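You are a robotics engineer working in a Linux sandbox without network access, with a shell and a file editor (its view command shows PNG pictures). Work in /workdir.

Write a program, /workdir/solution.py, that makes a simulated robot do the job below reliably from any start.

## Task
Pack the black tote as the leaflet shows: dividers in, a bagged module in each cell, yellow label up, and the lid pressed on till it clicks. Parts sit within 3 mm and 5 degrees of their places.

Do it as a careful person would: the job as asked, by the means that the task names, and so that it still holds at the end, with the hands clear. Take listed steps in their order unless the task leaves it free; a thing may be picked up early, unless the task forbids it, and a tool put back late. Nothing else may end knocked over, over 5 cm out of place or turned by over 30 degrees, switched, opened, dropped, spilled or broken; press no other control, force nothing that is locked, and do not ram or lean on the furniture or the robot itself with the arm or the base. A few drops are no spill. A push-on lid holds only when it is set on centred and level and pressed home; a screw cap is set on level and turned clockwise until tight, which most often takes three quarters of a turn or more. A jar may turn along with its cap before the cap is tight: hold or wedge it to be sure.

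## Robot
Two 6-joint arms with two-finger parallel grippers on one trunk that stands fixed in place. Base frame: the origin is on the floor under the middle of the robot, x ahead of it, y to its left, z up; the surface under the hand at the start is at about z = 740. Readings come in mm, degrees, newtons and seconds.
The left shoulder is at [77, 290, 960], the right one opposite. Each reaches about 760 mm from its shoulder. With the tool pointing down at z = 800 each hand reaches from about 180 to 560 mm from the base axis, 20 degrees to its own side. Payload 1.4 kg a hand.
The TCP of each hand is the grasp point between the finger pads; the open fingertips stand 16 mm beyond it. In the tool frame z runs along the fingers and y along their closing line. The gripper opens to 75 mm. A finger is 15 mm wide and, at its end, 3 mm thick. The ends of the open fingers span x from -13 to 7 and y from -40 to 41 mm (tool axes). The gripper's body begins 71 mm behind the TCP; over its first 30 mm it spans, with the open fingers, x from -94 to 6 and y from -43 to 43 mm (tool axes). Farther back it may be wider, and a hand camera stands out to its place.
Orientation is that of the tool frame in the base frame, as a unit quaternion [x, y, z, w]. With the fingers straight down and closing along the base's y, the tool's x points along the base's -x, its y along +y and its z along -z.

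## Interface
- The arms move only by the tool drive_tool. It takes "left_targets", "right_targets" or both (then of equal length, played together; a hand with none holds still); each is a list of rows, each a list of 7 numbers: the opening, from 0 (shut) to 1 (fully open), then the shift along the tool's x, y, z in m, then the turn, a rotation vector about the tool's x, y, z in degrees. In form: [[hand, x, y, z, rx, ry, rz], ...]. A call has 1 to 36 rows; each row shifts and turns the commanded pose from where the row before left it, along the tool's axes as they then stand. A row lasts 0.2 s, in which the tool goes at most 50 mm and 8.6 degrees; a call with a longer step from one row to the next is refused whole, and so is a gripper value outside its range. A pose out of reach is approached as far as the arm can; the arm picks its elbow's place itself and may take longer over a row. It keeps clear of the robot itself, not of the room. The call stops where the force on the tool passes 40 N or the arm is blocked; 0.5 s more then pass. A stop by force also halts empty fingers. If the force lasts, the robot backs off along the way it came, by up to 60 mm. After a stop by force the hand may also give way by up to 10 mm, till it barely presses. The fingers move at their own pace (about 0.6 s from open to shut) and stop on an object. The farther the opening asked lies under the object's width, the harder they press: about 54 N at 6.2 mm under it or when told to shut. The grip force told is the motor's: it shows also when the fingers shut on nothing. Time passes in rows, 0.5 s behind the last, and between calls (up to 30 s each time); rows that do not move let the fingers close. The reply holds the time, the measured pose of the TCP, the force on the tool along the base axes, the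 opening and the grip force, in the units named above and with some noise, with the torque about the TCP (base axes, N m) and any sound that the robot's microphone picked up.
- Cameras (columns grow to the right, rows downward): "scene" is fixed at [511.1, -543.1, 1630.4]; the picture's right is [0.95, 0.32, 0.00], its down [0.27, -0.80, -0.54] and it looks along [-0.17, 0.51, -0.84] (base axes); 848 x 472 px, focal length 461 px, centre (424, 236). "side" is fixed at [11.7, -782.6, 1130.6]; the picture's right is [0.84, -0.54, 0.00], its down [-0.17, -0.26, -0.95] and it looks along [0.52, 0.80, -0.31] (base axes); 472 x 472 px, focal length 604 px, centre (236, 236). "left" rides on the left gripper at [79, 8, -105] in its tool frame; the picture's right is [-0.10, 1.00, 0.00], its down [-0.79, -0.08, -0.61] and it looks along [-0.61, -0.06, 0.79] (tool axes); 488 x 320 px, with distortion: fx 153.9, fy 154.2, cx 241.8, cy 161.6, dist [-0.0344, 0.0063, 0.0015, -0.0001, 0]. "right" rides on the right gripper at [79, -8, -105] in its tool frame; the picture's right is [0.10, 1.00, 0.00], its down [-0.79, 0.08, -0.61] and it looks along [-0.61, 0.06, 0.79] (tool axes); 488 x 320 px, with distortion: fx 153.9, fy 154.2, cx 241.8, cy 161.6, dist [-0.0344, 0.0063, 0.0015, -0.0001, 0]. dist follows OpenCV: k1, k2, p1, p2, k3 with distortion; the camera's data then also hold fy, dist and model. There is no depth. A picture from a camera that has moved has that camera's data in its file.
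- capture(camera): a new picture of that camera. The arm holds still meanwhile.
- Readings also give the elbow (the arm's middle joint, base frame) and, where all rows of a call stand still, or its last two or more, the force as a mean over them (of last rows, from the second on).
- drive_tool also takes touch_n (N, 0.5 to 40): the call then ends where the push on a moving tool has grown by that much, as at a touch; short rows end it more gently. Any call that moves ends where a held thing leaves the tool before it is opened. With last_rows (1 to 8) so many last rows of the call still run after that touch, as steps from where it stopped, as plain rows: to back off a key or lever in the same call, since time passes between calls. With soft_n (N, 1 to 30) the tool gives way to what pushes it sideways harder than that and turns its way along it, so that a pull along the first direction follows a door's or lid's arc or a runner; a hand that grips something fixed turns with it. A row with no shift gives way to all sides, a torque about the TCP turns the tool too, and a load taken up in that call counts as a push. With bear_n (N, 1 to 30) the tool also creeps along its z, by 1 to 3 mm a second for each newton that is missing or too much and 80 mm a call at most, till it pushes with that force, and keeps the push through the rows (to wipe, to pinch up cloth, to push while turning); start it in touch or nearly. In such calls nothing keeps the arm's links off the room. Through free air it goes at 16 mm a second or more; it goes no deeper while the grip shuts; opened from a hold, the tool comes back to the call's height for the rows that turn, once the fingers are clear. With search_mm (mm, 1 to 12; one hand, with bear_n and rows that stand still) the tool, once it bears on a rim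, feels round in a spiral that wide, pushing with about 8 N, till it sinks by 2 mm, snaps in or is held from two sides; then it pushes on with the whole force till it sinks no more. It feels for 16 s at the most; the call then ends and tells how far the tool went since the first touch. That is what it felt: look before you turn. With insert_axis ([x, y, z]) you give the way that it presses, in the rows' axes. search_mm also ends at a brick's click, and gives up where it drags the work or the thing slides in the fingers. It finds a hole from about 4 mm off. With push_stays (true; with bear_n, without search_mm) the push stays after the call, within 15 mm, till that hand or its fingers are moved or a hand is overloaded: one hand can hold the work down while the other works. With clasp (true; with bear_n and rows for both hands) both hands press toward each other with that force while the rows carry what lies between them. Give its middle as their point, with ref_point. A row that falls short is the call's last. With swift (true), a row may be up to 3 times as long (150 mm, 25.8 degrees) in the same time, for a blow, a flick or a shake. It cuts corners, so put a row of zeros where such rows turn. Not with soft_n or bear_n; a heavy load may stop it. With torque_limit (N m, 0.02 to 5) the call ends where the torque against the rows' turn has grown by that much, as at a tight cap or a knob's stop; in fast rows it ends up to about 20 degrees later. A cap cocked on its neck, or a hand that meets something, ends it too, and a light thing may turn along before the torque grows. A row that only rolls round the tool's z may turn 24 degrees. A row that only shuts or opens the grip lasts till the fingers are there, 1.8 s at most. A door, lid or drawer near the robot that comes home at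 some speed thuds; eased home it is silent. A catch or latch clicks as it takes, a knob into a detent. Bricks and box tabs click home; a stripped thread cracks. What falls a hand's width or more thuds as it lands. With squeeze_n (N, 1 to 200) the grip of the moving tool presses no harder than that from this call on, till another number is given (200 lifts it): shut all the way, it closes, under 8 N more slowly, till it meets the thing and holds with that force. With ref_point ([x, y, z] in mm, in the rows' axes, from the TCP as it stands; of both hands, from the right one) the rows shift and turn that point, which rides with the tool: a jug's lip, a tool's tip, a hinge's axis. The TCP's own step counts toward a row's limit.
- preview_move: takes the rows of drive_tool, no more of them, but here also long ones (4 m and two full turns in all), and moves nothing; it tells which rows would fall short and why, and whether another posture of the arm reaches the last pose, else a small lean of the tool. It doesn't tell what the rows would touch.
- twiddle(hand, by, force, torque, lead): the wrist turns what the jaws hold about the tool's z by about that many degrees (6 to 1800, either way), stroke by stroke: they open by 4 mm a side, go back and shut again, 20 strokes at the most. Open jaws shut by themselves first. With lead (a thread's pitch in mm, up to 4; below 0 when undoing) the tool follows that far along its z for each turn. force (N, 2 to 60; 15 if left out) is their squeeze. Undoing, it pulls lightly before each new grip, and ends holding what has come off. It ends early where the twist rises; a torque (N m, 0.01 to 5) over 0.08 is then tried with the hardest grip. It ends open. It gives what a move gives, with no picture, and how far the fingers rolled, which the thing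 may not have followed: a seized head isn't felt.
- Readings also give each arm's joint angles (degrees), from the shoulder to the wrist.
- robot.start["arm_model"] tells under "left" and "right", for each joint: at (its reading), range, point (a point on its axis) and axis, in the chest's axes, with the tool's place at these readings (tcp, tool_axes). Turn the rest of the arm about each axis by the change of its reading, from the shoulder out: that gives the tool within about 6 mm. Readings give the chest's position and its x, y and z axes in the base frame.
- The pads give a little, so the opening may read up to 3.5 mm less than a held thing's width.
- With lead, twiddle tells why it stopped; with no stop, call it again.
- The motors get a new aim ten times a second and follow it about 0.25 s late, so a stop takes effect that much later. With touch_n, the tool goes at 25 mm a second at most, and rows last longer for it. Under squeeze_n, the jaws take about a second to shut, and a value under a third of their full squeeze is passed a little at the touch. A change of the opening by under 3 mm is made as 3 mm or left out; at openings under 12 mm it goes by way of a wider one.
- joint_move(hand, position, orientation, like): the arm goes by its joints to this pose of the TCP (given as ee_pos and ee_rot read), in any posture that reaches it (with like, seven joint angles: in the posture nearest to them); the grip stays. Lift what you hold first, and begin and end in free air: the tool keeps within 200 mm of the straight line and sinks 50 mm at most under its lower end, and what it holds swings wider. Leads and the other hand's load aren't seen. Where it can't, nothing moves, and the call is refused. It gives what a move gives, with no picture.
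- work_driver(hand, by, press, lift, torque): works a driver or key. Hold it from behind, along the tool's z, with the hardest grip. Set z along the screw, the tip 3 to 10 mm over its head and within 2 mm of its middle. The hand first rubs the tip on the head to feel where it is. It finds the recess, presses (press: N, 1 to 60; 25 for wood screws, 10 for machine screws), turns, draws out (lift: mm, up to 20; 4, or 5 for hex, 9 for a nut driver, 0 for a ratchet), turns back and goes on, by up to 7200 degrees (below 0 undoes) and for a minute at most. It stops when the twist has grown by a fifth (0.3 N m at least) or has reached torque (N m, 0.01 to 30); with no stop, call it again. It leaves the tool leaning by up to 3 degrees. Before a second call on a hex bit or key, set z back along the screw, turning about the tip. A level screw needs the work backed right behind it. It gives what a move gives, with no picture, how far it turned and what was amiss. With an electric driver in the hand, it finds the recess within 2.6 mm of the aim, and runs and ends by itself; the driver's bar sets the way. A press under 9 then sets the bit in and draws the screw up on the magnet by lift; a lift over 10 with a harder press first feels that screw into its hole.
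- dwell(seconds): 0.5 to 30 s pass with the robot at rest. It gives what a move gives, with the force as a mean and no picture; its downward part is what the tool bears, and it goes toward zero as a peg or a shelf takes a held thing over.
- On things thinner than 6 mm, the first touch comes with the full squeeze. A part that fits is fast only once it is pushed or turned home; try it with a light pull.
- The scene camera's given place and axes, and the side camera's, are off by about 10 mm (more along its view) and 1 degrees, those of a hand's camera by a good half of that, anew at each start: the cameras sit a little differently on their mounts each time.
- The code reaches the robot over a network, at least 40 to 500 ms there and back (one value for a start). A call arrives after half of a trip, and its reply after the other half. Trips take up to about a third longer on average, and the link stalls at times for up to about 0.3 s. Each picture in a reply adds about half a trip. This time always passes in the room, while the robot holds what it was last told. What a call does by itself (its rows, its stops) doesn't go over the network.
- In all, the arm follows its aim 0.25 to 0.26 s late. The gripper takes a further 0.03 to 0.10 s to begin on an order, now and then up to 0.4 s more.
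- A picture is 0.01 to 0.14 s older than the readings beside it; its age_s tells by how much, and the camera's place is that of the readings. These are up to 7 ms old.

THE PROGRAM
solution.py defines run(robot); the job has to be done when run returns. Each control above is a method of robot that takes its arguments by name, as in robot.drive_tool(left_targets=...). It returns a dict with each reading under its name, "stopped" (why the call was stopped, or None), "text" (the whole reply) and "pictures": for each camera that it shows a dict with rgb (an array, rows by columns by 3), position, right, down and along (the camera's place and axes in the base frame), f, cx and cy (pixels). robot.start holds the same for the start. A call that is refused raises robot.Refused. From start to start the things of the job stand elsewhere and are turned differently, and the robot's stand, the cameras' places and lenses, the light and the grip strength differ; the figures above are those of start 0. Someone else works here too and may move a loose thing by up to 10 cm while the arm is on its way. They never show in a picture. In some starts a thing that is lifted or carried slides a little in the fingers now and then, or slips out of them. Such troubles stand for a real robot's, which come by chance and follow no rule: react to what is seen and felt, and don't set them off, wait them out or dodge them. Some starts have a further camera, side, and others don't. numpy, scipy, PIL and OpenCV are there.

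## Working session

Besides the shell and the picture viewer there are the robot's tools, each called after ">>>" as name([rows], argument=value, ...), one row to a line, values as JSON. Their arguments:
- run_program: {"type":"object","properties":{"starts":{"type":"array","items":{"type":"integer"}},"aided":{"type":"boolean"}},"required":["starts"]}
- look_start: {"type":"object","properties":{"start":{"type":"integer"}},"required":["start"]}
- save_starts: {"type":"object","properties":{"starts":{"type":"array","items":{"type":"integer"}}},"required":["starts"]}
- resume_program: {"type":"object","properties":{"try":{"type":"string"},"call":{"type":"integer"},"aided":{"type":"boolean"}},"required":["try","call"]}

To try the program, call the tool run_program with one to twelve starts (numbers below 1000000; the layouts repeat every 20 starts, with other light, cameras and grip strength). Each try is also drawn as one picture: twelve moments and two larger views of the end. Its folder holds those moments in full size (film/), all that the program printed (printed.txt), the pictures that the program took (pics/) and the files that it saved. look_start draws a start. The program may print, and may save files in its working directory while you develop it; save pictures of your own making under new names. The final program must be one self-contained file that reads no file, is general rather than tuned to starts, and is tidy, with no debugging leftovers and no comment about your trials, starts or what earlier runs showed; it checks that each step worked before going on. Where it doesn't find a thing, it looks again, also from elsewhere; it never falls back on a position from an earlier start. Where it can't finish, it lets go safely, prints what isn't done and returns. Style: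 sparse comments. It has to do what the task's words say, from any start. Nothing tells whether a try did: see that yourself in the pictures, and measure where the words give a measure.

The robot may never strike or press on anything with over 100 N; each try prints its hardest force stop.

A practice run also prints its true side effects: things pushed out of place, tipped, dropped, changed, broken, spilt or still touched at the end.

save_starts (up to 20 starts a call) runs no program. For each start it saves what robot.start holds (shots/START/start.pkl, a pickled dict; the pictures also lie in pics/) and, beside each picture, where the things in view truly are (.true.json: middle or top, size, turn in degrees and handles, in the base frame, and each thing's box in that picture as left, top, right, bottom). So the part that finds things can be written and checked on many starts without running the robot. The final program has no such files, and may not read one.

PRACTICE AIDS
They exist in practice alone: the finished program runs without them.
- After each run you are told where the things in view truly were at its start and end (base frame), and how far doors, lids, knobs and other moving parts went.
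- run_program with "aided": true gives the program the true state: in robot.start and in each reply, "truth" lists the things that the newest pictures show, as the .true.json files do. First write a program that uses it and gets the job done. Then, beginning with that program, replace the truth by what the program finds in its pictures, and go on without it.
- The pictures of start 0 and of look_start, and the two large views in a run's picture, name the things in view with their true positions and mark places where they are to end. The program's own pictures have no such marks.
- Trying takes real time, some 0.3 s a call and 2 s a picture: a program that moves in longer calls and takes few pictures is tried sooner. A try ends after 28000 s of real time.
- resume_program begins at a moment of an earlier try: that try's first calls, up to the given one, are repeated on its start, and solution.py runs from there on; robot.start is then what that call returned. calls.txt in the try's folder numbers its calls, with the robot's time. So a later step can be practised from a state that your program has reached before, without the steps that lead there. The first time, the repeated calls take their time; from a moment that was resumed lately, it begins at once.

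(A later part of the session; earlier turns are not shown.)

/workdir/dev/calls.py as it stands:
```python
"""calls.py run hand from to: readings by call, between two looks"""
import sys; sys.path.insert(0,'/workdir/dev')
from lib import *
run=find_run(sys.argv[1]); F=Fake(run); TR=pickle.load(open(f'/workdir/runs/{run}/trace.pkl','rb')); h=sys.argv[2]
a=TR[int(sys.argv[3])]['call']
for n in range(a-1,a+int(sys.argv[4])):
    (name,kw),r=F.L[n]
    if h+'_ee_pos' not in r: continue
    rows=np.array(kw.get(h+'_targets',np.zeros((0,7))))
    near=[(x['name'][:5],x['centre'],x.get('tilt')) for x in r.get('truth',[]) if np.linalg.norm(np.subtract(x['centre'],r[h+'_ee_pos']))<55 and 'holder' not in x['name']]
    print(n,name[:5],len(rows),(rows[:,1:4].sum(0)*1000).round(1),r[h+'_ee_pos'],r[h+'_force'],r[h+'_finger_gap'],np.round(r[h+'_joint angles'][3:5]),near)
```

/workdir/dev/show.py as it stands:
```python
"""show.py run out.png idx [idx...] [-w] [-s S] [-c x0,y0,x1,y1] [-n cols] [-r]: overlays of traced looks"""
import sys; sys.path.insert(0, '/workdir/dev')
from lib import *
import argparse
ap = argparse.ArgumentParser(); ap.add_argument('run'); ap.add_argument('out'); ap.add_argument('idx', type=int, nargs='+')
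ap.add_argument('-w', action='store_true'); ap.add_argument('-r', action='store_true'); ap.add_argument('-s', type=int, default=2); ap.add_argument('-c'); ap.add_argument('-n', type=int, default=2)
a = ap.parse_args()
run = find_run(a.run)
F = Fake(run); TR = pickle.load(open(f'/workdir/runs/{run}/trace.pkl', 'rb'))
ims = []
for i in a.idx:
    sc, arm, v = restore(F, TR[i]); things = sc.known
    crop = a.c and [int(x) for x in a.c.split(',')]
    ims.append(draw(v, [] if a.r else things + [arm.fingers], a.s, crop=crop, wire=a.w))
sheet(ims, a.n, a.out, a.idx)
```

>>> run_program(starts=[3,10,15,29], aided=true)

```text
start 3: the program ran to its end; ended at 4195 s after 2281 calls; force stops 0; side effects: none; picture: runs/023_start3/film.png
truly, at the start (base frame, mm): short divider middle [346.0, 248.0, 772.0], turned -88.0 degrees; long divider middle [385.0, 250.0, 772.0], turned -88.0 degrees; long divider middle [421.0, 251.0, 772.0], turned -88.0 degrees; long divider middle [457.0, 253.0, 772.0], turned -88.0 degrees; bagged module middle [258.0, -309.0, 774.0], turned -82.0 degrees; bagged module middle [311.0, -301.0, 774.0], turned -82.0 degrees; bagged module middle [365.0, -294.0, 774.0], turned -82.0 degrees; bagged module middle [418.0, -286.0, 774.0], turned -82.0 degrees; bagged module middle [273.0, -412.0, 774.0], turned -82.0 degrees; bagged module middle [326.0, -404.0, 774.0], turned -82.0 degrees; bagged module middle [380.0, -397.0, 774.0], turned -82.0 degrees; bagged module middle [433.0, -389.0, 774.0], turned -82.0 degrees; blue lid middle [247.0, -106.0, 758.0], turned -97.0 degrees; bag holder middle [346.0, -349.0, 747.0], turned -82.0 degrees; black tote middle [430.0, -70.0, 777.0], turned -90.0 degrees; divider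 holder middle [402.0, 251.0, 751.0], turned -88.0 degrees
truly, at the end (base frame, mm): short divider middle [431.0, -70.0, 773.0], turned 0.0 degrees; long divider middle [397.0, 114.0, 773.0], turned -88.0 degrees; long divider middle [431.0, -70.0, 773.0], turned -90.0 degrees; long divider middle [461.0, -70.0, 799.0], turned -90.0 degrees; bagged module middle [234.0, -313.0, 762.0], turned -82.0 degrees; bagged module middle [173.0, -317.0, 750.0], turned -81.0 degrees; bagged module middle [305.0, -303.0, 765.0], turned -82.0 degrees; bagged module middle [400.0, -26.0, 757.0], turned -90.0 degrees; bagged module middle [273.0, -412.0, 774.0], turned -82.0 degrees; bagged module middle [326.0, -404.0, 774.0], turned -82.0 degrees; bagged module middle [380.0, -397.0, 774.0], turned -82.0 degrees; bagged module middle [433.0, -389.0, 774.0], turned -82.0 degrees; blue lid middle [241.0, 79.0, 758.0], turned -90.0 degrees; bag holder middle [345.0, -349.0, 747.0], turned -82.0 degrees; scrap tray middle [345.0, 600.0, 754.0], turned -93.0 degrees; divider holder middle [413.0, 104.0, 753.0], turned -88.0 degrees
e hands did not meet; trying again
the hands did not meet; trying again
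the long divider slipped out; trying again
the long divider does not go in; trying again
the long divider is not seen in its seat; trying again
the long divider is not seen in its seat; trying again
the long divider is not seen in its seat; trying again
the long divider is not seen in its seat; trying again
the long divider is not seen in its seat; trying again
the long divider is not seen in its seat; trying again
the long divider does not go in; trying again
the long divider is not seen in its seat; trying again
the long divider is not seen in its seat; trying again
STEP 1 FAILED the long divider is not seen in its seat
the module slipped out; trying again
a module has been knocked; trying again
the module is not where it was; trying again
the module slipped out; trying again
the fingers missed the module; trying again
the module is not where it was; trying again
the fingers missed the module; trying again
the fingers missed the module; trying again
the fingers missed the module; trying again
the fingers missed the module; trying again
the fingers missed the module; trying again
the fingers missed the module; trying again
the right arm was stopped on its way; trying again
STEP 9 FAILED the right arm was stopped on its way
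the module is not where it was; trying again
a module has been knocked; trying again
the right arm was stopped on its way; trying again
the right arm was stopped on its way; trying again
the right arm was stopped on its way; trying again
the right arm was stopped on its way; trying again
the right arm was stopped on its way; trying again
the right arm was stopped on its way; trying again
the right arm was stopped on its way; trying again
the right arm was stopped on its way; trying again
the right arm was stopped on its way; trying again
STEP 5 FAILED the right arm was stopped on its way
the lid slipped out; trying again
the left arm was stopped on its way; trying again
the lid does not go over the rim; trying again
the lid does not go over the rim; trying again
the left arm was stopped on its way; trying again
the left arm was stopped on its way; trying again
the lid does not go over the rim; trying again
the lid does not go over the rim; trying again
the left arm was stopped on its way; trying again
the left arm was stopped on its way; trying again
the lid does not go over the rim; trying again
STEP 12 FAILED the lid does not go over the rim
Not in place: 1 x lid

start 10: the program ran to its end; ended at 1462 s after 769 calls; force stops 0; side effects: none; picture: runs/023_start10/film.png
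truly, at the start (base frame, mm): short divider middle [427.0, 304.0, 772.0], turned -54.0 degrees; long divider middle [458.0, 327.0, 772.0], turned -54.0 degrees; long divider middle [488.0, 348.0, 772.0], turned -54.0 degrees; long divider middle [517.0, 369.0, 772.0], turned -54.0 degrees; bagged module middle [350.0, -179.0, 774.0], turned -123.0 degrees; bagged module middle [396.0, -208.0, 774.0], turned -123.0 degrees; bagged module middle [441.0, -237.0, 774.0], turned -123.0 degrees; bagged module middle [486.0, -267.0, 774.0], turned -123.0 degrees; bagged module middle [294.0, -266.0, 774.0], turned -123.0 degrees; bagged module middle [339.0, -295.0, 774.0], turned -123.0 degrees; bagged module middle [385.0, -325.0, 774.0], turned -123.0 degrees; bagged module middle [430.0, -354.0, 774.0], turned -123.0 degrees; blue lid middle [290.0, 29.0, 758.0], turned -88.0 degrees; divider holder middle [472.0, 337.0, 751.0], turned -54.0 degrees; black tote middle [480.0, 30.0, 777.0], turned -90.0 degrees; bag holder middle [390.0, -266.0, 747.0], turned -123.0 degrees
truly, at the end (base frame, mm): short divider middle [481.0, 30.0, 773.0], turned 180.0 degrees; long divider middle [481.0, 29.0, 773.0], turned -90.0 degrees; long divider middle [511.0, 29.0, 773.0], turned 90.0 degrees; long divider middle [518.0, 369.0, 772.0], turned -54.0 degrees; bagged module middle [495.0, -14.0, 776.0], turned 90.0 degrees; bagged module middle [466.0, 73.0, 776.0], turned -90.0 degrees; bagged module middle [496.0, 73.0, 776.0], turned -90.0 degrees; bagged module middle [486.0, -267.0, 774.0], turned -123.0 degrees; bagged module middle [294.0, -266.0, 774.0], turned -123.0 degrees; bagged module middle [339.0, -295.0, 774.0], turned -123.0 degrees; bagged module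 middle [385.0, -325.0, 774.0], turned -123.0 degrees; bagged module middle [430.0, -354.0, 774.0], turned -123.0 degrees; blue lid middle [481.0, 30.0, 821.0], turned -90.0 degrees; bag holder middle [390.0, -266.0, 747.0], turned -123.0 degrees; divider holder middle [472.0, 337.0, 751.0], turned -54.0 degrees; scrap tray middle [395.0, 700.0, 754.0], turned -93.0 degrees
the short divider slipped out; trying again
the long divider slipped out; trying again
the long divider is not seen in its seat; trying again
the long divider slipped out; trying again
the module slipped out; trying again
the module is not where it was; trying again
the module is not where it was; trying again
the module slipped out; trying again
the module slipped out; trying again
the lid slipped out; trying again
The tote is packed and its lid has clicked.

start 15: the program ran to its end; ended at 1811 s after 938 calls; force stops 0; side effects: none; picture: runs/023_start15/film.png
truly, at the start (base frame, mm): short divider middle [302.0, 237.0, 772.0], turned -99.0 degrees; long divider middle [340.0, 231.0, 772.0], turned -99.0 degrees; long divider middle [376.0, 226.0, 772.0], turned -99.0 degrees; long divider middle [411.0, 220.0, 772.0], turned -99.0 degrees; bagged module middle [391.0, -214.0, 774.0], turned -82.0 degrees; bagged module middle [444.0, -207.0, 774.0], turned -82.0 degrees; bagged module middle [498.0, -199.0, 774.0], turned -82.0 degrees; bagged module middle [551.0, -192.0, 774.0], turned -82.0 degrees; bagged module middle [405.0, -317.0, 774.0], turned -82.0 degrees; bagged module middle [458.0, -310.0, 774.0], turned -82.0 degrees; bagged module middle [512.0, -302.0, 774.0], turned -82.0 degrees; bagged module middle [565.0, -295.0, 774.0], turned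 -82.0 degrees; blue lid middle [302.0, -6.0, 758.0], turned -83.0 degrees; divider holder middle [357.0, 229.0, 751.0], turned -99.0 degrees; black tote middle [480.0, -20.0, 777.0], turned -90.0 degrees; bag holder middle [478.0, -255.0, 747.0], turned -82.0 degrees
truly, at the end (base frame, mm): short divider middle [480.0, -20.0, 773.0], turned 0.0 degrees; long divider middle [337.0, 232.0, 772.0], turned -100.0 degrees; long divider middle [512.0, -20.0, 773.0], turned -90.0 degrees; long divider middle [462.0, 204.0, 741.0], turned -95.0 degrees; bagged module middle [391.0, -214.0, 774.0], turned -82.0 degrees; bagged module middle [496.0, 25.0, 776.0], turned -90.0 degrees; bagged module middle [465.0, 26.0, 776.0], turned -90.0 degrees; bagged module middle [496.0, -64.0, 776.0], turned -91.0 degrees; bagged module middle [405.0, -317.0, 774.0], turned -82.0 degrees; bagged module middle [458.0, -310.0, 774.0], turned -82.0 degrees; bagged module middle [512.0, -302.0, 774.0], turned -82.0 degrees; bagged module middle [565.0, -295.0, 774.0], turned -82.0 degrees; blue lid middle [480.0, -20.0, 821.0], turned -90.0 degrees; divider holder middle [355.0, 229.0, 751.0], turned -100.0 degrees; bag holder middle [478.0, -255.0, 747.0], turned -82.0 degrees; scrap tray middle [395.0, 650.0, 754.0], turned -93.0 degrees
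the short divider slipped out; trying again
the long divider slipped out; trying again
the fingers missed the long divider; trying again
the fingers missed the long divider; trying again
the fingers missed the long divider; trying again
the fingers missed the long divider; trying again
the fingers missed the long divider; trying again
the fingers missed the long divider; trying again
the fingers missed the long divider; trying again
the fingers missed the long divider; trying again
the fingers missed the long divider; trying again
the fingers missed the long divider; trying again
STEP 2 FAILED the fingers missed the long divider
the long divider slipped out; trying again
the module slipped out; trying again
the module slipped out; trying again
the module slipped out; trying again
the lid slipped out; trying again
The tote is packed and its lid has clicked.

start 29: the program ran to its end; ended at 1392 s after 762 calls; force stops 0; side effects: none; picture: runs/023_start29/film.png
truly, at the start (base frame, mm): short divider middle [357.0, 298.0, 772.0], turned -109.0 degrees; long divider middle [394.0, 285.0, 772.0], turned -109.0 degrees; long divider middle [428.0, 273.0, 772.0], turned -109.0 degrees; long divider middle [462.0, 262.0, 772.0], turned -109.0 degrees; bagged module middle [444.0, -199.0, 774.0], turned -119.0 degrees; bagged module middle [491.0, -226.0, 774.0], turned -119.0 degrees; bagged module middle [538.0, -252.0, 774.0], turned -119.0 degrees; bagged module middle [586.0, -278.0, 774.0], turned -119.0 degrees; bagged module middle [393.0, -290.0, 774.0], turned -119.0 degrees; bagged module middle [440.0, -316.0, 774.0], turned -119.0 degrees; bagged module middle [487.0, -343.0, 774.0], turned -119.0 degrees; bagged module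 middle [535.0, -369.0, 774.0], turned -119.0 degrees; blue lid middle [356.0, 31.0, 758.0], turned -89.0 degrees; divider holder middle [410.0, 280.0, 751.0], turned -109.0 degrees; black tote middle [530.0, 30.0, 777.0], turned -90.0 degrees; bag holder middle [489.0, -284.0, 747.0], turned -119.0 degrees
truly, at the end (base frame, mm): short divider middle [529.0, 30.0, 773.0], turned 0.0 degrees; long divider middle [394.0, 285.0, 772.0], turned -109.0 degrees; long divider middle [560.0, 30.0, 773.0], turned -90.0 degrees; long divider middle [530.0, 30.0, 773.0], turned 90.0 degrees; bagged module middle [544.0, -12.0, 776.0], turned -89.0 degrees; bagged module middle [544.0, 74.0, 776.0], turned 90.0 degrees; bagged module middle [538.0, -252.0, 774.0], turned -119.0 degrees; bagged module middle [585.0, -278.0, 774.0], turned -119.0 degrees; bagged module middle [513.0, 75.0, 776.0], turned 90.0 degrees; bagged module middle [440.0, -316.0, 774.0], turned -119.0 degrees; bagged module middle [487.0, -343.0, 774.0], turned -119.0 degrees; bagged module middle [534.0, -369.0, 774.0], turned -119.0 degrees; blue lid middle [529.0, 30.0, 821.0], turned -90.0 degrees; divider holder middle [410.0, 280.0, 751.0], turned -109.0 degrees; bag holder middle [489.0, -284.0, 747.0], turned -119.0 degrees; scrap tray middle [445.0, 700.0, 754.0], turned -93.0 degrees
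the short divider slipped out; trying again
the long divider slipped out; trying again
the long divider slipped out; trying again
the module slipped out; trying again
the module slipped out; trying again
the module slipped out; trying again
the lid slipped out; trying again
The tote is packed and its lid has clicked.
```

```bash
cd /workdir && grep -v "  cen\|  low\|lying\|align\|doubt" runs/023_start3/log.txt | cut -c1-190 | sed -n 8,130p
```

```text
p4 at part (94,102) [349.5 250.1 746.0]
p5 at part (100,108) [349.1 250.2 746.0]
p5 gripped 2.20 54.50 [0.9 -0.4 0.9] [-0.6 0.3 0.3 -0.0 -0.2 0.2]
p5 MEDDLE short divider 2
p5 SETBACK the short divider slipped out
p9 plan short divider 20.51 (left,[28.0 -14.9 26.0],[90.0 -0.0 -0.0]) (right,[0.0 0.0 50.9],[15.7 -0.0 179.3])
p10 at part (127,136) [278.1 84.7 743.3]
p11 at part (146,154) [278.0 84.7 743.1]
p11 gripped 0.00 19.80 [-1.3 0.7 0.7] [0.7 -1.8 0.9 0.1 0.1 0.1]
p11 SETBACK the fingers missed the short divider
p15 plan short divider 20.51 (left,[-28.0 14.9 26.0],[0.0 127.3 127.3]) (right,[0.0 0.0 50.9],[0.0 -10.0 0.0])
p16 at part (124,135) [286.1 84.9 741.8]
p17 at part (135,154) [285.9 85.0 741.7]
p17 gripped 0.00 6.70 [-0.6 -0.9 0.8] [-3.2 3.3 -0.4 -1.4 -0.7 -0.3]
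p17 SETBACK the fingers missed the short divider
p21 plan short divider 19.42 (left,[28.0 -9.5 26.0],[90.0 -0.0 -0.0]) (right,[0.0 0.0 50.9],[15.7 -0.0 179.3])
p22 at part (129,137) [311.7 95.9 743.8]
p23 at part (141,151) [311.6 95.9 743.6]
p23 SETBACK the fingers missed the short divider
p27 plan short divider 19.42 (left,[-28.0 9.5 26.0],[0.0 127.3 127.3]) (right,[0.0 0.0 50.9],[0.0 -10.0 0.0])
p28 at part (131,141) [311.6 96.1 744.7]
p29 at part (132,138) [311.7 96.1 744.2]
p29 SETBACK the fingers missed the short divider
p33 plan short divider 20.50 (left,[-28.0 14.9 26.0],[0.0 127.3 127.3]) (right,[0.0 0.0 50.9],[0.0 -10.0 0.0])
p34 at part (129,136) [311.4 96.3 743.1]
p35 at part (146,154) [311.3 96.3 742.8]
p35 gripped 0.00 42.40 [-1.7 -0.4 5.1] [4.6 -0.2 1.1 0.0 0.7 0.1]
p35 SETBACK the fingers missed the short divider
p39 plan short divider 19.44 (left,[0.0 -9.5 26.0],[90.0 -0.0 -0.0]) (right,[-28.0 0.0 50.9],[15.7 -0.0 179.3])
p40 at part (110,117) [313.7 98.6 744.0]
p41 at part (121,127) [313.6 98.5 743.6]
p41 SETBACK the fingers missed the short divider
p45 plan short divider 20.10 (left,[-45.0 -10.8 26.0],[-20.5 116.4 -116.4]) (right,[0.0 0.0 50.9],[0.0 -10.0 0.0])
p46 at part (132,142) [312.4 97.0 742.7]
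p47 at part (152,161) [312.4 97.7 742.3]
p47 gripped 51.20 12.90 [-1.4 -1.2 10.2] [0.4 2.1 4.2 -0.2 -0.7 -0.2]
p47 plan short divider 16.00 (left,[-44.0 -15.0 26.0],[-19.9 116.8 -116.8]) (right,[0.0 0.0 50.9],[0.0 -10.0 0.0])
p49 meet False (206,231) [1.2 119.5 84.7 0.2 -0.3 -1.5]
p51 meet False (191,232) [2.4 1.1 37.7 -0.1 0.6 0.2]
p53 meet False (164,181) [1.4 0.9 1.7 -0.3 0.3 -0.1]
p53 gripped 2.20 55.10 [0.4 -0.2 0.9] [0.5 0.2 0.4 -0.0 -0.3 -0.1]
p53 plan short divider 1.10 (right,[0.4 0.0 51.4],[0.0 -9.7 0.0])
p55 held (140,148) (184,198) off [-4.5 0.3 83.2 -0.6 0.9 0.5]
p57 held (139,146) (200,206) off [-0.1 -0.5 67.5 -0.2 0.0 -0.0]
p59 held (131,137) (217,224) off [-1.4 -0.4 38.0 -0.0 0.2 0.3]
p59 release 748.00 [0.1 0.1 0.7 0.2 0.1 -0.0] [0.2 0.1 -0.3] 23.43
p59 opened 11.20 [0.2 -0.6 -0.9 -0.1 -0.1 -0.1]
p61 PLACED short divider (140,149) [-0.1 0.3 0.9 -0.3 -0.0 -0.0]
p61 SNAP 315 646.90
p61 plan long divider 1.28 (left,[-28.0 0.0 51.3],[0.0 -20.0 0.0])
p62 at part (115,117) [419.7 253.9 746.1]
p63 at part (127,133) [419.7 253.9 746.1]
p63 gripped 2.00 55.10 [-0.1 -0.3 -0.8] [-0.1 0.3 -1.2 -0.2 0.0 0.1]
p63 MEDDLE long divider 2
p63 SETBACK the long divider slipped out
p67 plan long divider 20.30 (left,[0.0 14.9 26.0],[0.0 127.3 127.3]) (right,[28.0 0.0 50.9],[0.0 -10.0 0.0])
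p68 at part (171,173) [275.9 82.2 743.6]
p69 at part (190,193) [275.8 82.1 743.3]
p69 gripped 51.50 12.60 [-0.3 -1.7 1.2] [-0.6 0.8 -1.3 -0.1 0.0 -0.1]
p69 plan long divider 16.47 (left,[0.6 13.6 26.0],[0.0 127.3 127.3]) (right,[28.0 0.0 50.9],[0.0 -10.0 0.0])
p71 meet False (310,319) [2.4 118.0 87.4 -1.6 0.8 0.1]
p71    TEXT 368 right hand out of reach, approached as far as the arm can: row 6 (row 6: joint 4 at its end (1 is at the shoulder); short by 10.0 mm and 0.0 degrees)
p73 meet True (312,322) [-2.3 13.5 77.3 0.0 -0.0 -0.0]
p73 SETBACK the hands did not meet
p73 plan long divider 16.47 (left,[0.6 15.4 26.0],[0.1 127.4 127.0]) (right,[28.0 0.0 50.9],[0.0 -10.0 0.0])
p75 meet False (306,315) [0.4 120.8 82.7 -1.0 0.8 0.0]
p75    TEXT 379 right hand out of reach, approached as far as the arm can: row 7 (row 7: joint 4 at its end (1 is at the shoulder); short by 9.0 mm and 0.0 degrees)
p77 meet True (280,310) [0.6 8.6 78.7 0.1 0.1 -0.1]
p77 SETBACK the hands did not meet
p77 plan long divider 16.47 (left,[0.6 15.5 26.0],[0.0 -127.5 -127.0]) (right,[28.0 0.0 50.9],[0.0 -10.0 0.0])
p79 meet False (297,310) [1.0 121.5 82.6 -0.6 0.6 -0.2]
p81 meet False (268,315) [-0.1 1.4 33.5 0.2 -0.4 -0.2]
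p83 meet False (271,289) [0.2 -1.2 -1.2 0.2 -0.3 0.1]
p83 gripped 2.20 55.40 [-0.3 -0.7 -0.6] [-0.7 0.4 -1.0 -0.2 0.0 -0.0]
p83 plan long divider 0.00 (right,[27.5 0.0 49.8],[0.0 -10.0 0.0])
p85 held (289,300) (202,212) off [-1.5 2.7 86.1 0.3 -0.0 -0.5]
p87 held (281,290) (199,212) off [-0.4 -0.1 65.5 -0.1 0.1 0.2]
p89 held (257,271) (211,220) off [1.1 -0.0 39.3 0.0 -0.2 -0.1]
p89 release 748.00 [-0.8 0.2 0.5 0.1 -0.1 -0.2] [1.0 0.1 0.4] 14.97
p89 opened 11.20 [-0.4 0.7 -0.9 0.0 -0.0 -0.1]
p91 PLACED long divider (235,241) [0.0 0.3 1.6 -0.2 -0.1 0.0]
p91 SNAP 440 878.20
p91 plan long divider 1.58 (left,[-45.0 0.0 51.3],[0.0 -20.0 0.0])
p92 at part (93,103) [455.7 254.8 746.2]
p93 at part (96,107) [455.7 254.8 746.2]
p93 gripped 2.00 55.30 [-0.5 -0.3 -0.4] [0.7 0.4 -1.5 -0.3 0.2 -0.1]
p93 MEDDLE long divider 0
p93 SETBACK the long divider slipped out
p97 plan long divider 1.28 (left,[45.0 -0.0 51.3],[31.3 -0.0 177.3])
p98 at part (78,88) [453.8 254.9 747.7]
p99 at part (85,96) [453.7 255.1 747.6]
p99 gripped 2.20 55.00 [-0.5 0.4 2.0] [0.7 -0.3 -0.8 -0.0 0.2 0.1]
p99 slid [15.5 -0.1 5.6 0.0 -14.6 -0.3] (47,135) (92,133)
p101 held (92,133) (146,179) off [156.7 13.1 118.1 3.2 -38.2 9.4]
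p101 slid [-8.0 -0.1 47.8 -0.1 43.8 0.1] (21,106) (45,121)
p103 held (46,123) (160,272) off [-21.0 1.0 139.5 -0.4 47.2 -1.5]
p103 slid [29.3 -0.1 19.5 0.0 35.4 0.2] (38,128) (192,226)
p105 held (192,226) (137,251) off [15.3 -0.8 154.8 0.9 81.0 -0.9]
p105    TEXT 511 left hand out of reach, approached as far as the arm can: row 9 (row 9: the arm would meet the other arm; short by 8.0 mm and 6.0 degrees)
p105    TEXT 512 left hand out of reach, approached as far as the arm can: row 1 (row 1: the arm would meet the other arm; short by 12.0 mm and 7.0 degrees)
p105    TEXT 513 left hand out of reach, approached as far as the arm can: row 1 (row 1: the arm would meet the other arm; short by 12.0 mm and 7.0 degrees)
p105    TEXT 514 left hand out of reach, approached as far as the arm can: row 1 (row 1: the arm would meet the other arm; short by 13.0 mm and 7.0 degrees)
p105    TEXT 515 left hand out of reach, approached as far as the arm can: row 1 (row 1: the arm would meet the other arm; short by 12.0 mm and 7.0 degrees)
p107 held (153,178) (187,280) off [50.1 17.9 209.3 -46.2 40.5 13.5]
p107    TEXT 519 left hand out of reach, approached as far as the arm can: row 1 (row 1: the arm would meet the other arm; short by 13.0 mm and 7.0 degrees)
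p107    TEXT 520 left hand out of reach, approached as far as the arm can: row 3 (row 3: the arm would meet the other arm; short by 8.0 mm and 5.0 degrees)
p107    TEXT 521 left hand out of reach, approached as far as the arm can: row 1 (row 1: the arm would meet the other arm; short by 7.0 mm and 5.0 degrees)
p107    TEXT 522 left hand out of reach, approached as far as the arm can: row 1 (row 1: the arm would meet the other arm; short by 8.0 mm and 5.0 degrees)
p107    TEXT 523 left hand out of reach, approached as far as the arm can: row 1 (row 1: the arm would meet the other arm; short by 7.0 mm and 5.0 degrees)
p109 held (138,175) (186,244) off [43.6 29.1 240.4 -63.5 44.1 14.8]
p109    TEXT 527 left hand out of reach, approached as far as the arm can: row 1 (row 1: the arm would meet the other arm; short by 7.0 mm and 5.0 degrees)
p109    TEXT 528 left hand out of reach, approached as far as the arm can: row 1 (row 1: the arm would meet the other arm; short by 6.0 mm and 5.0 degrees)
p109    TEXT 529 left hand out of reach, approached as far as the arm can: row 1 (row 1: the arm would meet the other arm; short by 7.0 mm and 5.0 degrees)
p109    TEXT 530 left hand out of reach, approached as far as the arm can: row 1 (row 1: the arm would meet the other arm; short by 7.0 mm and 5.0 degrees)
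p109    TEXT 531 left hand out of reach, approached as far as the arm can: row 1 (row 1: the arm would meet the other arm; short by 7.0 mm and 5.0 degrees)
p111 held (140,175) (191,242) off [43.0 29.8 240.5 -63.6 44.2 14.7]
p111    TEXT 535 left hand out of reach, approached as far as the arm can: row 1 (row 1: the arm would meet the other arm; short by 7.0 mm and 5.0 degrees)
p111    TEXT 536 left hand out of reach, approached as far as the arm can: row 1 (row 1: the arm would meet the other arm; short by 6.0 mm and 5.0 degrees)
p111    TEXT 537 left hand out of reach, approached as far as the arm can: row 1 (row 1: the arm would meet the other arm; short by 6.0 mm and 5.0 degrees)
p111    TEXT 538 left hand out of reach, approached as far as the arm can: row 1 (row 1: the arm would meet the other arm; short by 6.0 mm and 5.0 degrees)
p111    TEXT 539 left hand out of reach, approached as far as the arm can: row 1 (row 1: the arm would meet the other arm; short by 7.0 mm and 5.0 degrees)
p113 held (142,176) (192,241) off [42.8 30.0 240.5 -63.6 44.3 14.6]
p113    TEXT 595 left hand out of reach, approached as far as the arm can: row 17 (row 17: the arm would meet the robot's body; short by 14.0 mm and 1.0 degrees)
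```

```bash
cd /workdir && python3 dev/show.py 023_start3 /tmp/a.png 95 98 99 100 101 103 -s 2 -n 2 -c 60,0,430,230; python3 dev/calls.py 023_start3 left 99 25
```

```text
480 dwell 0 [0. 0. 0.] [460.7, 308.9, 824.7] [0.9, 1.1, -0.9] 24.1 [77. 68.] []
482 drive 4 [-1.  -0.4 27.2] [457.8, 298.4, 800.2] [0.5, -0.7, -0.1] 24.1 [80. 63.] [('long ', [458.0, 252.0, 772.0], 9)]
483 drive 1 [-0.3 -0.   0.3] [457.8, 298.5, 800.3] [-0.1, 0.8, 0.6] 24.1 [80. 63.] [('long ', [458.0, 252.0, 772.0], 9)]
484 drive 1 [0.1 0.1 1.5] [457.7, 298.2, 799.3] [0.6, 1.2, 0.4] 24.1 [81. 63.] [('long ', [458.0, 252.0, 772.0], 9)]
485 drive 1 [ 0.6 -0.7  1.3] [456.6, 298.6, 797.1] [-3.0, -1.0, 1.2] 24.1 [81. 63.] [('long ', [458.0, 252.0, 772.0], 9)]
486 drive 2 [0. 0. 0.] [456.9, 297.7, 797.0] [-0.5, 0.4, 2.0] 2.2 [81. 63.] [('long ', [458.0, 252.0, 772.0], 9)]
487 drive 7 [-28.3 -15.5 -74.9] [466.8, 301.7, 850.5] [-3.9, 0.4, -11.3] 2.2 [73. 73.] [('long ', [468.0, 258.0, 822.0], 8)]
488 drive 14 [-313.   -22.2   92.2] [450.7, 86.4, 927.7] [-2.0, 16.8, 14.2] 2.2 [39. 89.] [('long ', [459.0, 74.0, 882.0], 39)]
489 dwell 0 [0. 0. 0.] [450.9, 86.3, 927.8] [-1.6, 17.0, 13.6] 2.2 [39. 89.] [('long ', [459.0, 74.0, 882.0], 39)]
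490 dwell 0 [0. 0. 0.] [451.0, 86.2, 927.9] [-2.1, 16.7, 13.8] 2.2 [39. 89.] [('long ', [459.0, 74.0, 882.0], 39)]
493 drive 17 [-38.8   6.   39.8] [463.9, -70.8, 876.8] [1.8, 0.9, 5.2] 2.2 [66. 38.] [('long ', [468.0, -49.0, 838.0], 97)]
494 dwell 0 [0. 0. 0.] [463.9, -70.7, 876.6] [1.5, 2.2, 2.6] 2.2 [66. 38.] [('long ', [469.0, -49.0, 838.0], 97)]
495 drive 3 [13.  -2.4 -5.8] [463.1, -69.5, 877.0] [-1.2, -0.8, 0.7] 2.2 [67. 38.] [('long ', [468.0, -49.0, 838.0], 97)]
496 drive 3 [12.4 -0.  -5.8] [464.1, -66.1, 876.2] [-0.6, -0.1, 1.6] 2.2 [67. 38.] [('long ', [468.0, -48.0, 838.0], 97)]
497 drive 3 [12.1 -0.7 -5. ] [463.5, -61.7, 876.2] [0.7, -3.2, 2.3] 2.2 [68. 38.] [('long ', [467.0, -44.0, 838.0], 98)]
498 drive 1 [-25.8   1.   -1.6] [463.5, -64.6, 882.7] [4.2, -2.3, 0.2] 2.2 [67. 39.] [('long ', [467.0, -46.0, 843.0], 97)]
499 drive 3 [32.5 -2.7 -8.3] [461.3, -48.5, 875.3] [0.3, -1.9, 1.9] 2.2 [67. 42.] [('long ', [464.0, -29.0, 839.0], 101)]
500 drive 3 [13.4  0.4  0.9] [461.3, -46.4, 874.9] [2.5, -3.2, 3.6] 2.2 [69. 41.] [('long ', [463.0, -28.0, 839.0], 100)]
501 drive 3 [12.4  0.3  1.7] [461.4, -45.6, 874.3] [1.2, -2.4, 5.1] 2.2 [69. 41.] [('long ', [463.0, -27.0, 839.0], 100)]
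502 drive 3 [11.5  0.6  1. ] [462.2, -43.5, 874.1] [2.7, -5.2, 4.8] 2.2 [69. 41.] [('long ', [464.0, -26.0, 839.0], 100)]
503 drive 3 [11.1 -0.3  1.9] [462.3, -42.7, 873.5] [-0.9, -4.6, 7.2] 2.2 [70. 41.] [('long ', [464.0, -25.0, 838.0], 100)]
504 dwell 0 [0. 0. 0.] [462.4, -42.7, 873.5] [0.2, -4.7, 7.4] 2.2 [70. 41.] [('long ', [464.0, -25.0, 838.0], 100)]
```

View /tmp/a.png

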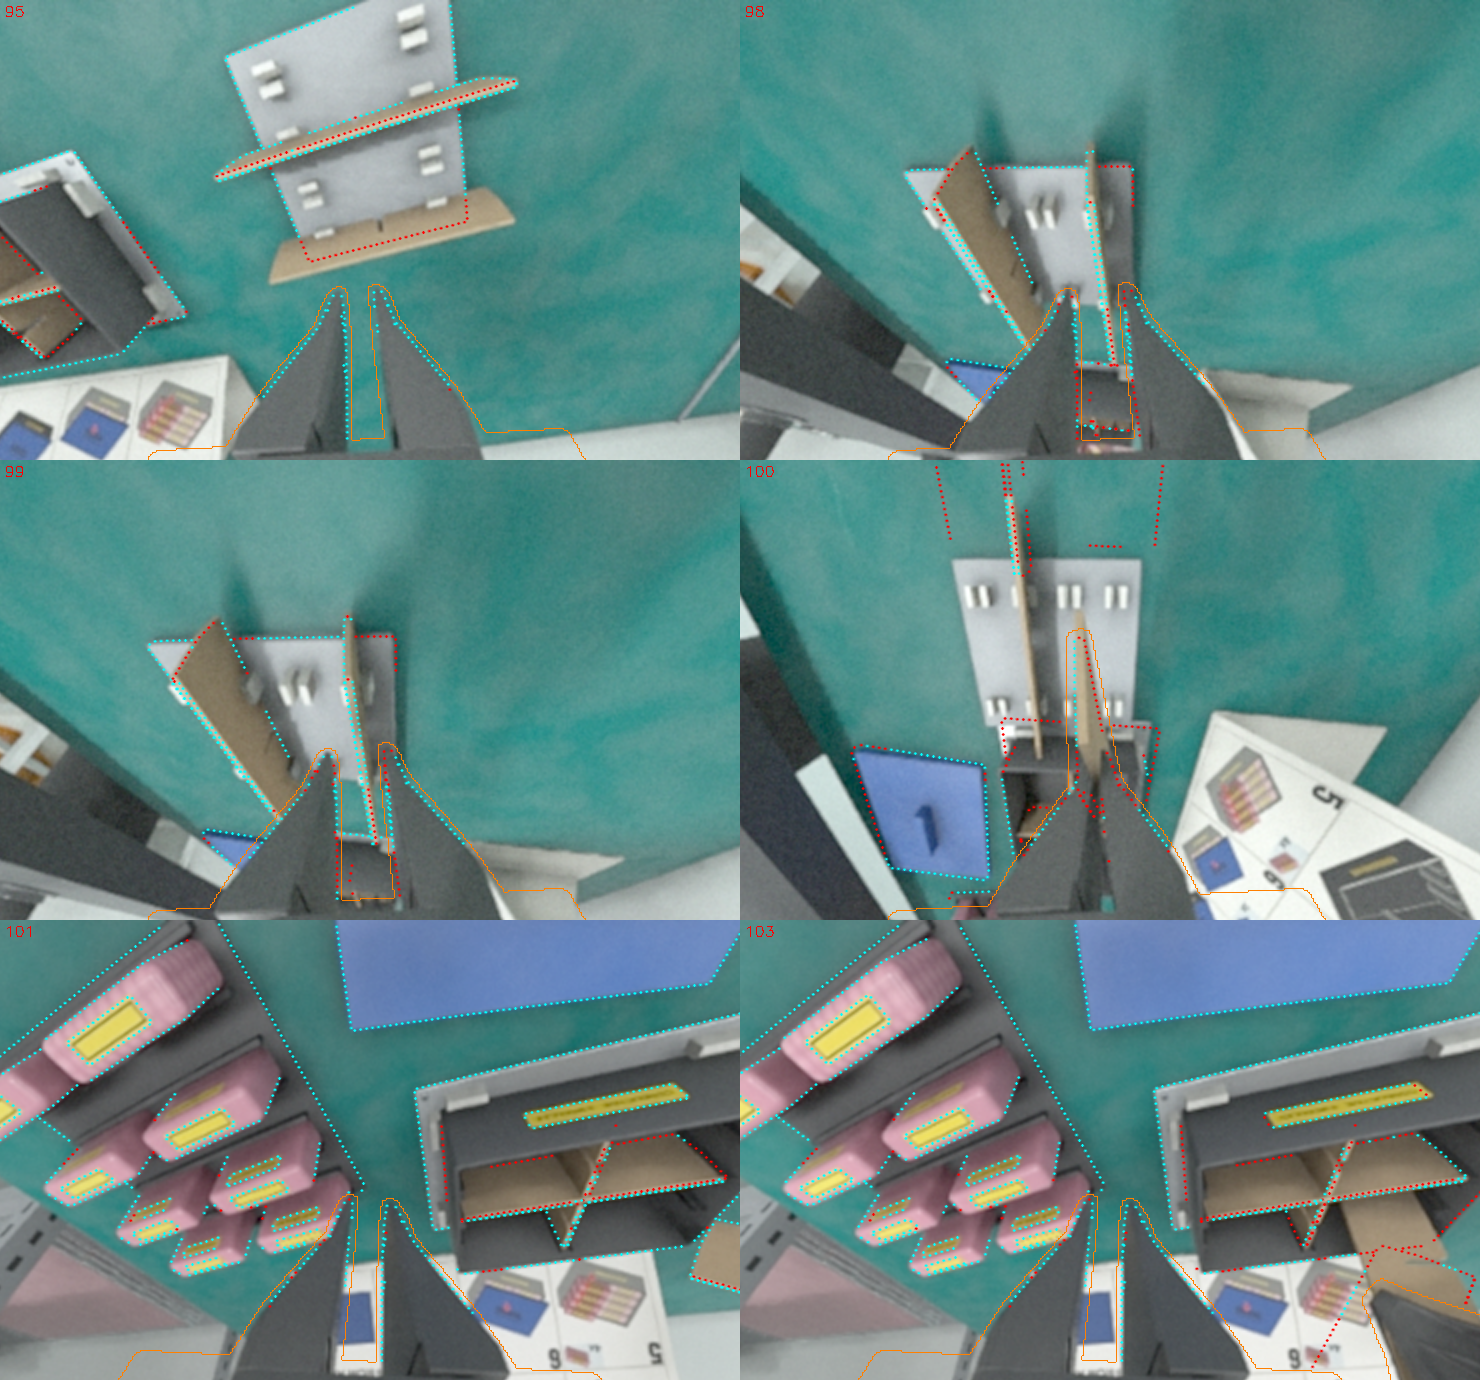

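```bash
cd /workdir && grep -v "  cen\|  low\|lying\|align\|doubt" runs/023_start15/log.txt | cut -c1-170 | sed -n '/MEDDLE long/,/STEP 2/p' | head -50; python3 dev/calls.py 023_start3 left 23 9;  grep -n "MEDDLE" runs/023_start{10,15,29}/log.txt | cut -d: -f3 | tr '\n' ';'; echo; grep -v "  cen\|  low\|lying\|align\|doubt" runs/023_start3/log.txt | cut -c1-200 | sed -n '/MEDDLE module/,/STEP 5/p' | head -90
```

```text
p21 MEDDLE long divider 1
p21 SETBACK the long divider slipped out
p25 plan long divider 20.78 (left,[0.0 16.2 26.0],[-89.0 -15.7 15.7]) (right,[-45.0 0.0 51.3],[0.0 -20.0 0.0])
p26 at part (161,162) [476.0 205.5 742.6]
p27 at part (186,188) [475.9 205.6 742.3]
p27 gripped 0.00 0.00 [0.0 0.3 -0.4] [0.6 1.4 -1.2 -0.0 0.1 0.2]
p27 SETBACK the fingers missed the long divider
p31 plan long divider 22.53 (left,[62.0 -15.8 26.0],[86.9 -27.4 -27.4]) (right,[-28.0 0.0 51.3],[31.3 -0.0 177.3])
p32 at part (129,140) [437.0 210.5 743.5]
p33 at part (137,152) [436.9 210.3 743.2]
p33 gripped 31.70 9.80 [-2.6 1.9 6.7] [3.8 9.8 -2.3 -2.3 0.5 0.9]
p33 SETBACK the fingers missed the long divider
p37 plan long divider 22.11 (left,[-62.0 -15.8 26.0],[-33.8 107.3 -107.3]) (right,[28.0 -0.0 50.9],[15.7 -0.0 179.3])
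p38 at part (135,150) [489.7 202.3 744.8]
p39 at part (155,167) [489.7 202.3 744.7]
p39 gripped 0.00 13.00 [-2.7 1.3 5.6] [4.9 13.5 -2.4 -2.6 1.1 2.0]
p39 SETBACK the fingers missed the long divider
p43 plan long divider 22.11 (left,[-62.0 -15.8 26.0],[-33.8 107.3 -107.3]) (right,[28.0 -0.0 50.9],[15.7 -0.0 179.3])
p44 at part (139,148) [489.3 201.6 744.6]
p45 at part (155,168) [489.3 201.6 744.5]
p45 gripped 0.00 25.70 [-2.0 1.6 7.1] [5.0 11.8 -2.3 -2.5 0.6 2.0]
p45 SETBACK the fingers missed the long divider
p49 plan long divider 22.11 (left,[62.0 15.8 26.0],[-86.9 -27.4 27.4]) (right,[-28.0 0.0 50.9],[0.0 -10.0 0.0])
p50 at part (140,147) [489.3 202.4 744.8]
p51 at part (158,169) [489.3 202.4 744.7]
p51 gripped 0.00 17.60 [-2.7 2.2 6.9] [3.6 13.8 -1.8 -2.6 1.0 1.9]
p51 SETBACK the fingers missed the long divider
p55 plan long divider 22.11 (left,[-62.0 -15.8 26.0],[-33.8 107.3 -107.3]) (right,[28.0 -0.0 50.9],[15.7 -0.0 179.3])
p56 at part (139,150) [488.6 200.7 745.3]
p57 at part (154,167) [488.6 200.9 745.3]
p57 gripped 24.60 11.70 [-2.1 1.4 6.7] [4.3 9.8 -3.1 -2.0 1.3 1.0]
p57 SETBACK the fingers missed the long divider
p61 plan long divider 21.32 (left,[-62.0 -16.2 26.0],[-20.5 116.4 -116.4]) (right,[-28.0 0.0 50.9],[0.0 -10.0 0.0])
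p62 at part (145,152) [488.5 201.5 745.6]
p63 at part (155,165) [488.6 201.8 745.5]
p63 gripped 0.00 20.70 [-2.6 1.4 7.4] [1.2 15.6 -0.2 -3.2 0.3 1.8]
p63 SETBACK the fingers missed the long divider
p67 plan long divider 21.32 (left,[62.0 16.2 26.0],[-89.0 -15.7 15.7]) (right,[-28.0 0.0 50.9],[0.0 -10.0 0.0])
p68 at part (143,150) [488.3 201.2 745.2]
p69 at part (156,167) [488.4 201.3 745.2]
p69 gripped 0.00 0.10 [-3.0 1.6 6.1] [1.6 15.7 0.1 -3.2 0.1 1.8]
p69 SETBACK the fingers missed the long divider
p73 plan long divider 21.32 (left,[62.0 16.2 26.0],[-89.0 -15.7 15.7]) (right,[-28.0 0.0 50.9],[0.0 -10.0 0.0])
p74 at part (148,152) [488.0 200.7 745.5]
p75 at part (157,165) [488.1 201.0 745.4]
p75 gripped 0.00 14.40 [-3.9 1.8 7.0] [1.9 10.9 0.2 -2.0 -0.4 1.0]
p75 SETBACK the fingers missed the long divider
p79 plan long divider 21.32 (left,[-62.0 -16.2 26.0],[-20.5 116.4 -116.4]) (right,[-28.0 0.0 50.9],[0.0 -10.0 0.0])
p80 at part (146,152) [487.6 200.9 746.2]
p81 at part (157,165) [487.6 201.3 746.1]
130 dwell 0 [0. 0. 0.] [322.8, 64.2, 786.6] [-1.2, 1.0, 2.6] 73.4 [102.  43.] [('short', [336.0, 87.0, 741.0], 90)]
132 drive 1 [-0.8  1.7  1.9] [322.7, 63.6, 785.2] [-1.2, 0.1, 2.4] 73.1 [102.  42.] [('short', [336.0, 87.0, 741.0], 90)]
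133 drive 1 [-1.   3.2  3.3] [322.6, 63.3, 784.7] [-1.7, -0.8, 5.0] 73.1 [102.  42.] [('short', [336.0, 87.0, 741.0], 90)]
134 drive 1 [-1.3  3.6  2.5] [322.4, 63.3, 784.3] [-5.6, 2.3, 5.5] 72.8 [102.  43.] [('short', [336.0, 87.0, 741.0], 90)]
135 drive 1 [-1.   3.5  2.3] [322.8, 63.4, 784.2] [-7.1, 3.0, 7.9] 72.8 [102.  43.] [('short', [336.0, 87.0, 741.0], 90)]
136 drive 1 [-0.7  3.4  2.4] [323.0, 63.4, 784.0] [-7.6, 3.0, 9.9] 72.8 [102.  43.] [('short', [336.0, 87.0, 741.0], 90)]
137 drive 4 [-0.6  3.7 28.7] [322.2, 61.8, 763.2] [-10.8, 7.6, 14.3] 72.2 [102.  40.] [('short', [336.0, 87.0, 741.0], 90)]
138 drive 1 [-0.2  2.7  1.2] [322.3, 61.8, 763.2] [-11.6, 7.5, 16.5] 72.2 [102.  40.] [('short', [336.0, 87.0, 741.0], 90)]
139 drive 1 [0.1 3.8 5.2] [322.7, 61.7, 762.8] [-13.0, 6.4, 20.7] 72.0 [102.  39.] [('short', [336.0, 87.0, 741.0], 90)]
p5 MEDDLE short divider 2;p27 MEDDLE long divider 0;p47 MEDDLE long divider 1;p69 MEDDLE module 0;p101 MEDDLE module 2;p127 MEDDLE module 0;p147 MEDDLE lid 1;p5 MEDDLE short divider 0;p21 MEDDLE long divider 1;p89 MEDDLE long divider 0;p105 MEDDLE module 0;p123 MEDDLE module 1;p147 MEDDLE module 2;p171 MEDDLE lid 1;p5 MEDDLE short divider 0;p31 MEDDLE long divider 2;p53 MEDDLE long divider 0;p71 MEDDLE module 2;p99 MEDDLE module 0;p117 MEDDLE module 2;p145 MEDDLE lid 0;
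p255 MEDDLE module 1
p255 SETBACK the module slipped out
p259 plan module 0.29 (right,[0.0 0.0 62.9],[0.0 -10.0 0.0])
p260 at part (60,61) [312.7 -300.1 744.6]
p260 SETBACK a module has been knocked
p264 plan module 0.26 (right,[0.0 0.0 62.9],[15.7 -0.0 179.3])
p265 at part (39,40) [392.8 -287.2 745.0]
p266 at part (72,73) [392.9 -287.2 745.0]
p266 gripped 20.20 33.50 [-0.9 0.2 0.0] [0.7 -0.6 -0.7 -0.0 0.2 0.0]
p268 held (126,134) (177,201) off [0.2 1.1 83.5 -0.0 0.4 0.3]
p270 held (124,130) (181,206) off [-0.2 0.4 67.7 -0.1 0.1 0.1]
p272 held (96,102) (197,219) off [-0.4 0.3 39.5 0.2 -0.2 0.0]
p274 held (83,86) (211,230) off [-0.3 -0.8 11.8 -0.0 -0.2 0.4]
p276 held (83,88) (208,227) off [-0.6 -0.2 12.9 0.0 -0.2 0.4]
p276 release 760.00 [-0.6 -0.2 12.9 0.0 -0.2 0.4] [-1.1 -0.8 -0.4] 4.29
p276 opened 24.10 [-0.5 -0.0 13.0 0.0 -0.2 0.4]
p278 PLACED module (116,125) [-0.9 0.7 0.1 0.1 -0.0 0.0]
p278 SNAP 1349 2481.70
p278 plan module 0.23 (right,[0.0 0.0 62.9],[0.0 -10.0 0.0])
p279 at part (10,70) [312.7 -300.1 744.6]
p279 SETBACK the module is not where it was
p283 plan module 0.23 (right,[0.0 0.0 62.9],[0.0 -10.0 0.0])
p284 at part (56,68) [313.6 -299.8 746.0]
p285 at part (60,74) [313.6 -299.8 745.8]
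p285 gripped 20.20 32.80 [-0.1 0.1 0.4] [0.3 -0.5 0.2 0.1 0.1 0.2]
p285 MEDDLE module 1
p285 SETBACK the module slipped out
p289 plan module 20.05 (right,[-13.0 14.5 29.0],[0.0 127.3 127.3]) (left,[25.0 -0.0 63.3],[43.5 -0.0 174.7])
p290 at part (44,107) [380.0 -290.4 758.3]
p291 at part (58,128) [380.1 -290.4 758.2]
p291 gripped 0.00 42.70 [-0.9 0.9 1.2] [-1.1 -1.3 2.0 0.2 -0.4 -0.2]
p291 SETBACK the fingers missed the module
p295 plan module 0.27 (right,[0.0 0.0 62.9],[0.0 -10.0 0.0])
p296 at part (0,41) [260.0 -307.6 745.0]
p296 SETBACK the module is not where it was
p300 plan module 38.18 (right,[-13.0 -15.4 29.0],[86.9 -27.4 -27.4]) (left,[25.0 -0.0 62.9],[54.1 -0.0 171.7])
p301 at part (35,36) [338.8 -298.9 766.1]
p302 at part (38,39) [338.8 -299.0 766.0]
p302 gripped 59.10 32.90 [-0.3 0.2 -0.3] [0.3 3.2 -0.5 10.8 0.1 -7.6]
p302    TEXT 1459 right hand out of reach, approached as far as the arm can: row 2 (row 2: joint 6 at its end (1 is at the shoulder); short by 11.0 mm and 0.0 degrees)
p302 SETBACK the fingers missed the module
p306 plan module 39.43 (right,[13.0 15.4 29.0],[33.8 107.3 107.3]) (left,[-25.0 0.0 62.9],[0.0 -35.0 0.0])
p307 at part (35,37) [338.1 -298.3 765.9]
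p308 at part (36,39) [338.0 -298.2 765.7]
p308 gripped 59.10 32.60 [0.5 -0.1 0.5] [0.0 2.6 -0.7 10.7 0.2 -7.4]
p308    TEXT 1485 right hand out of reach, approached as far as the arm can: row 2 (row 2: joint 6 at its end (1 is at the shoulder); short by 10.0 mm and 0.0 degrees)
p308 SETBACK the fingers missed the module
p312 plan module 38.93 (right,[13.0 15.4 29.0],[33.8 107.3 107.3]) (left,[-25.0 0.0 62.9],[0.0 -35.0 0.0])
p313 at part (34,35) [337.1 -298.4 766.0]
p314 at part (38,40) [336.9 -298.1 765.7]
p314 gripped 59.10 33.00 [-0.1 0.4 -0.1] [-0.3 3.1 0.0 9.7 0.0 -6.9]
p314    TEXT 1511 right hand out of reach, approached as far as the arm can: row 2 (row 2: joint 6 at its end (1 is at the shoulder); short by 11.0 mm and 0.0 degrees)
p314 SETBACK the fingers missed the module
p318 plan module 38.43 (right,[13.0 15.4 29.0],[33.8 107.3 107.3]) (left,[-25.0 0.0 62.9],[0.0 -35.0 0.0])
p319 at part (34,35) [336.8 -298.1 766.0]
p320 at part (39,42) [336.6 -297.9 765.7]
p320 gripped 59.10 32.30 [1.1 0.0 -0.1] [0.5 3.2 0.2 10.2 0.0 -7.1]
p320    TEXT 1537 right hand out of reach, approached as far as the arm can: row 3 (row 3: joint 6 at its end (1 is at the shoulder); short by 8.0 mm and 0.0 degrees)
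p320 SETBACK the fingers missed the module
p324 plan module 39.18 (right,[13.0 15.4 29.0],[33.8 107.3 107.3]) (left,[-25.0 0.0 62.9],[0.0 -35.0 0.0])
p325 at part (36,37) [336.6 -298.0 766.0]
p326 at part (38,40) [336.5 -297.9 765.7]
p326 gripped 59.10 33.40 [0.0 0.2 0.1] [0.4 2.6 -0.0 9.9 0.1 -6.9]
p326    TEXT 1563 right hand out of reach, approached as far as the arm can: row 3 (row 3: joint 6 at its end (1 is at the shoulder); short by 8.0 mm and 0.0 degrees)
p326 SETBACK the fingers missed the module
p330 plan module 42.68 (right,[-25.0 -15.4 29.0],[86.9 -27.4 -27.4]) (left,[13.0 -0.0 62.9],[54.1 -0.0 171.7])
p331 at part (29,31) [336.0 -297.8 765.8]
p332 at part (29,33) [335.8 -297.7 765.6]
p332 gripped 59.10 33.20 [-0.7 -0.1 0.4] [0.0 4.0 0.0 12.9 -0.0 -9.0]
p332    TEXT 1589 right hand out of reach, approached as far as the arm can: row 2 (row 2: joint 6 at its end (1 is at the shoulder); short by 10.0 mm and 0.0 degrees)
p332 SETBACK the fingers missed the module
p332    TEXT 1590 right hand out of reach, approached as far as the arm can: row 4 (row 4: joint 4, 6 at its end (1 is at the shoulder); short by 8.0 mm and 0.0 degrees)
p332    TEXT 1591 right hand out of reach, approached as far as the arm can: row 2 (row 2: joint 4, 6 at its end (1 is at the shoulder); short by 6.0 mm and 0.0 degrees)
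p332 SETBACK the right arm was stopped on its way
p332    TEXT 1592 right hand out of reach, approached as far as the arm can: row 2 (row 2: joint 4, 6 at its end (1 is at the shoulder); short by 5.0 mm and 0.0 degrees)
p332    TEXT 1593 right hand out of reach, approached as far as the arm can: row 2 (row 2: joint 4, 6 at its end (1 is at the shoulder); short by 4.0 mm and 0.0 degrees)
p332 SETBACK the right arm was stopped on its way
p332 STEP 9 FAILED the right arm was stopped on its way
p332 plan module 41.83 (left,[-25.0 15.4 29.0],[-86.9 -27.4 27.4]) (right,[13.0 0.0 62.9],[0.0 -10.0 0.0])
p333 at part (3,42) [270.2 -306.8 752.0]
p333 SETBACK the module is not where it was
p337 plan module 19.65 (right,[-25.0 14.5 29.0],[0.0 127.3 127.3]) (left,[13.0 0.0 63.3],[0.0 -20.0 0.0])
p338 at part (117,117) [335.8 -297.6 766.2]
p338 SETBACK a module has been knocked
p342 plan module 25.94 (right,[-25.0 -14.5 29.0],[-0.0 127.3 -127.3]) (left,[13.0 0.0 63.3],[0.0 -20.0 0.0])
p342    TEXT 1636 right hand out of reach, approached as far as the arm can: row 7 (row 7: the arm would meet the robot's body; short by 8.0 mm and 6.0 degrees)
p342    TEXT 1637 right hand out of reach, approached as far as the arm can: row 2 (row 2: the arm would meet the robot's body; short by 9.0 mm and 7.0 degrees)
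p342 SETBACK the right arm was stopped on its way
p342 plan module 25.94 (right,[-25.0 -14.5 29.0],[-0.0 127.3 -127.3]) (left,[13.0 0.0 63.3],[0.0 -20.0 0.0])
p342    TEXT 1638 right hand out of reach, approached as far as the arm can: row 2 (row 2: the arm would meet the robot's body; short by 9.0 mm and 7.0 degrees)
```

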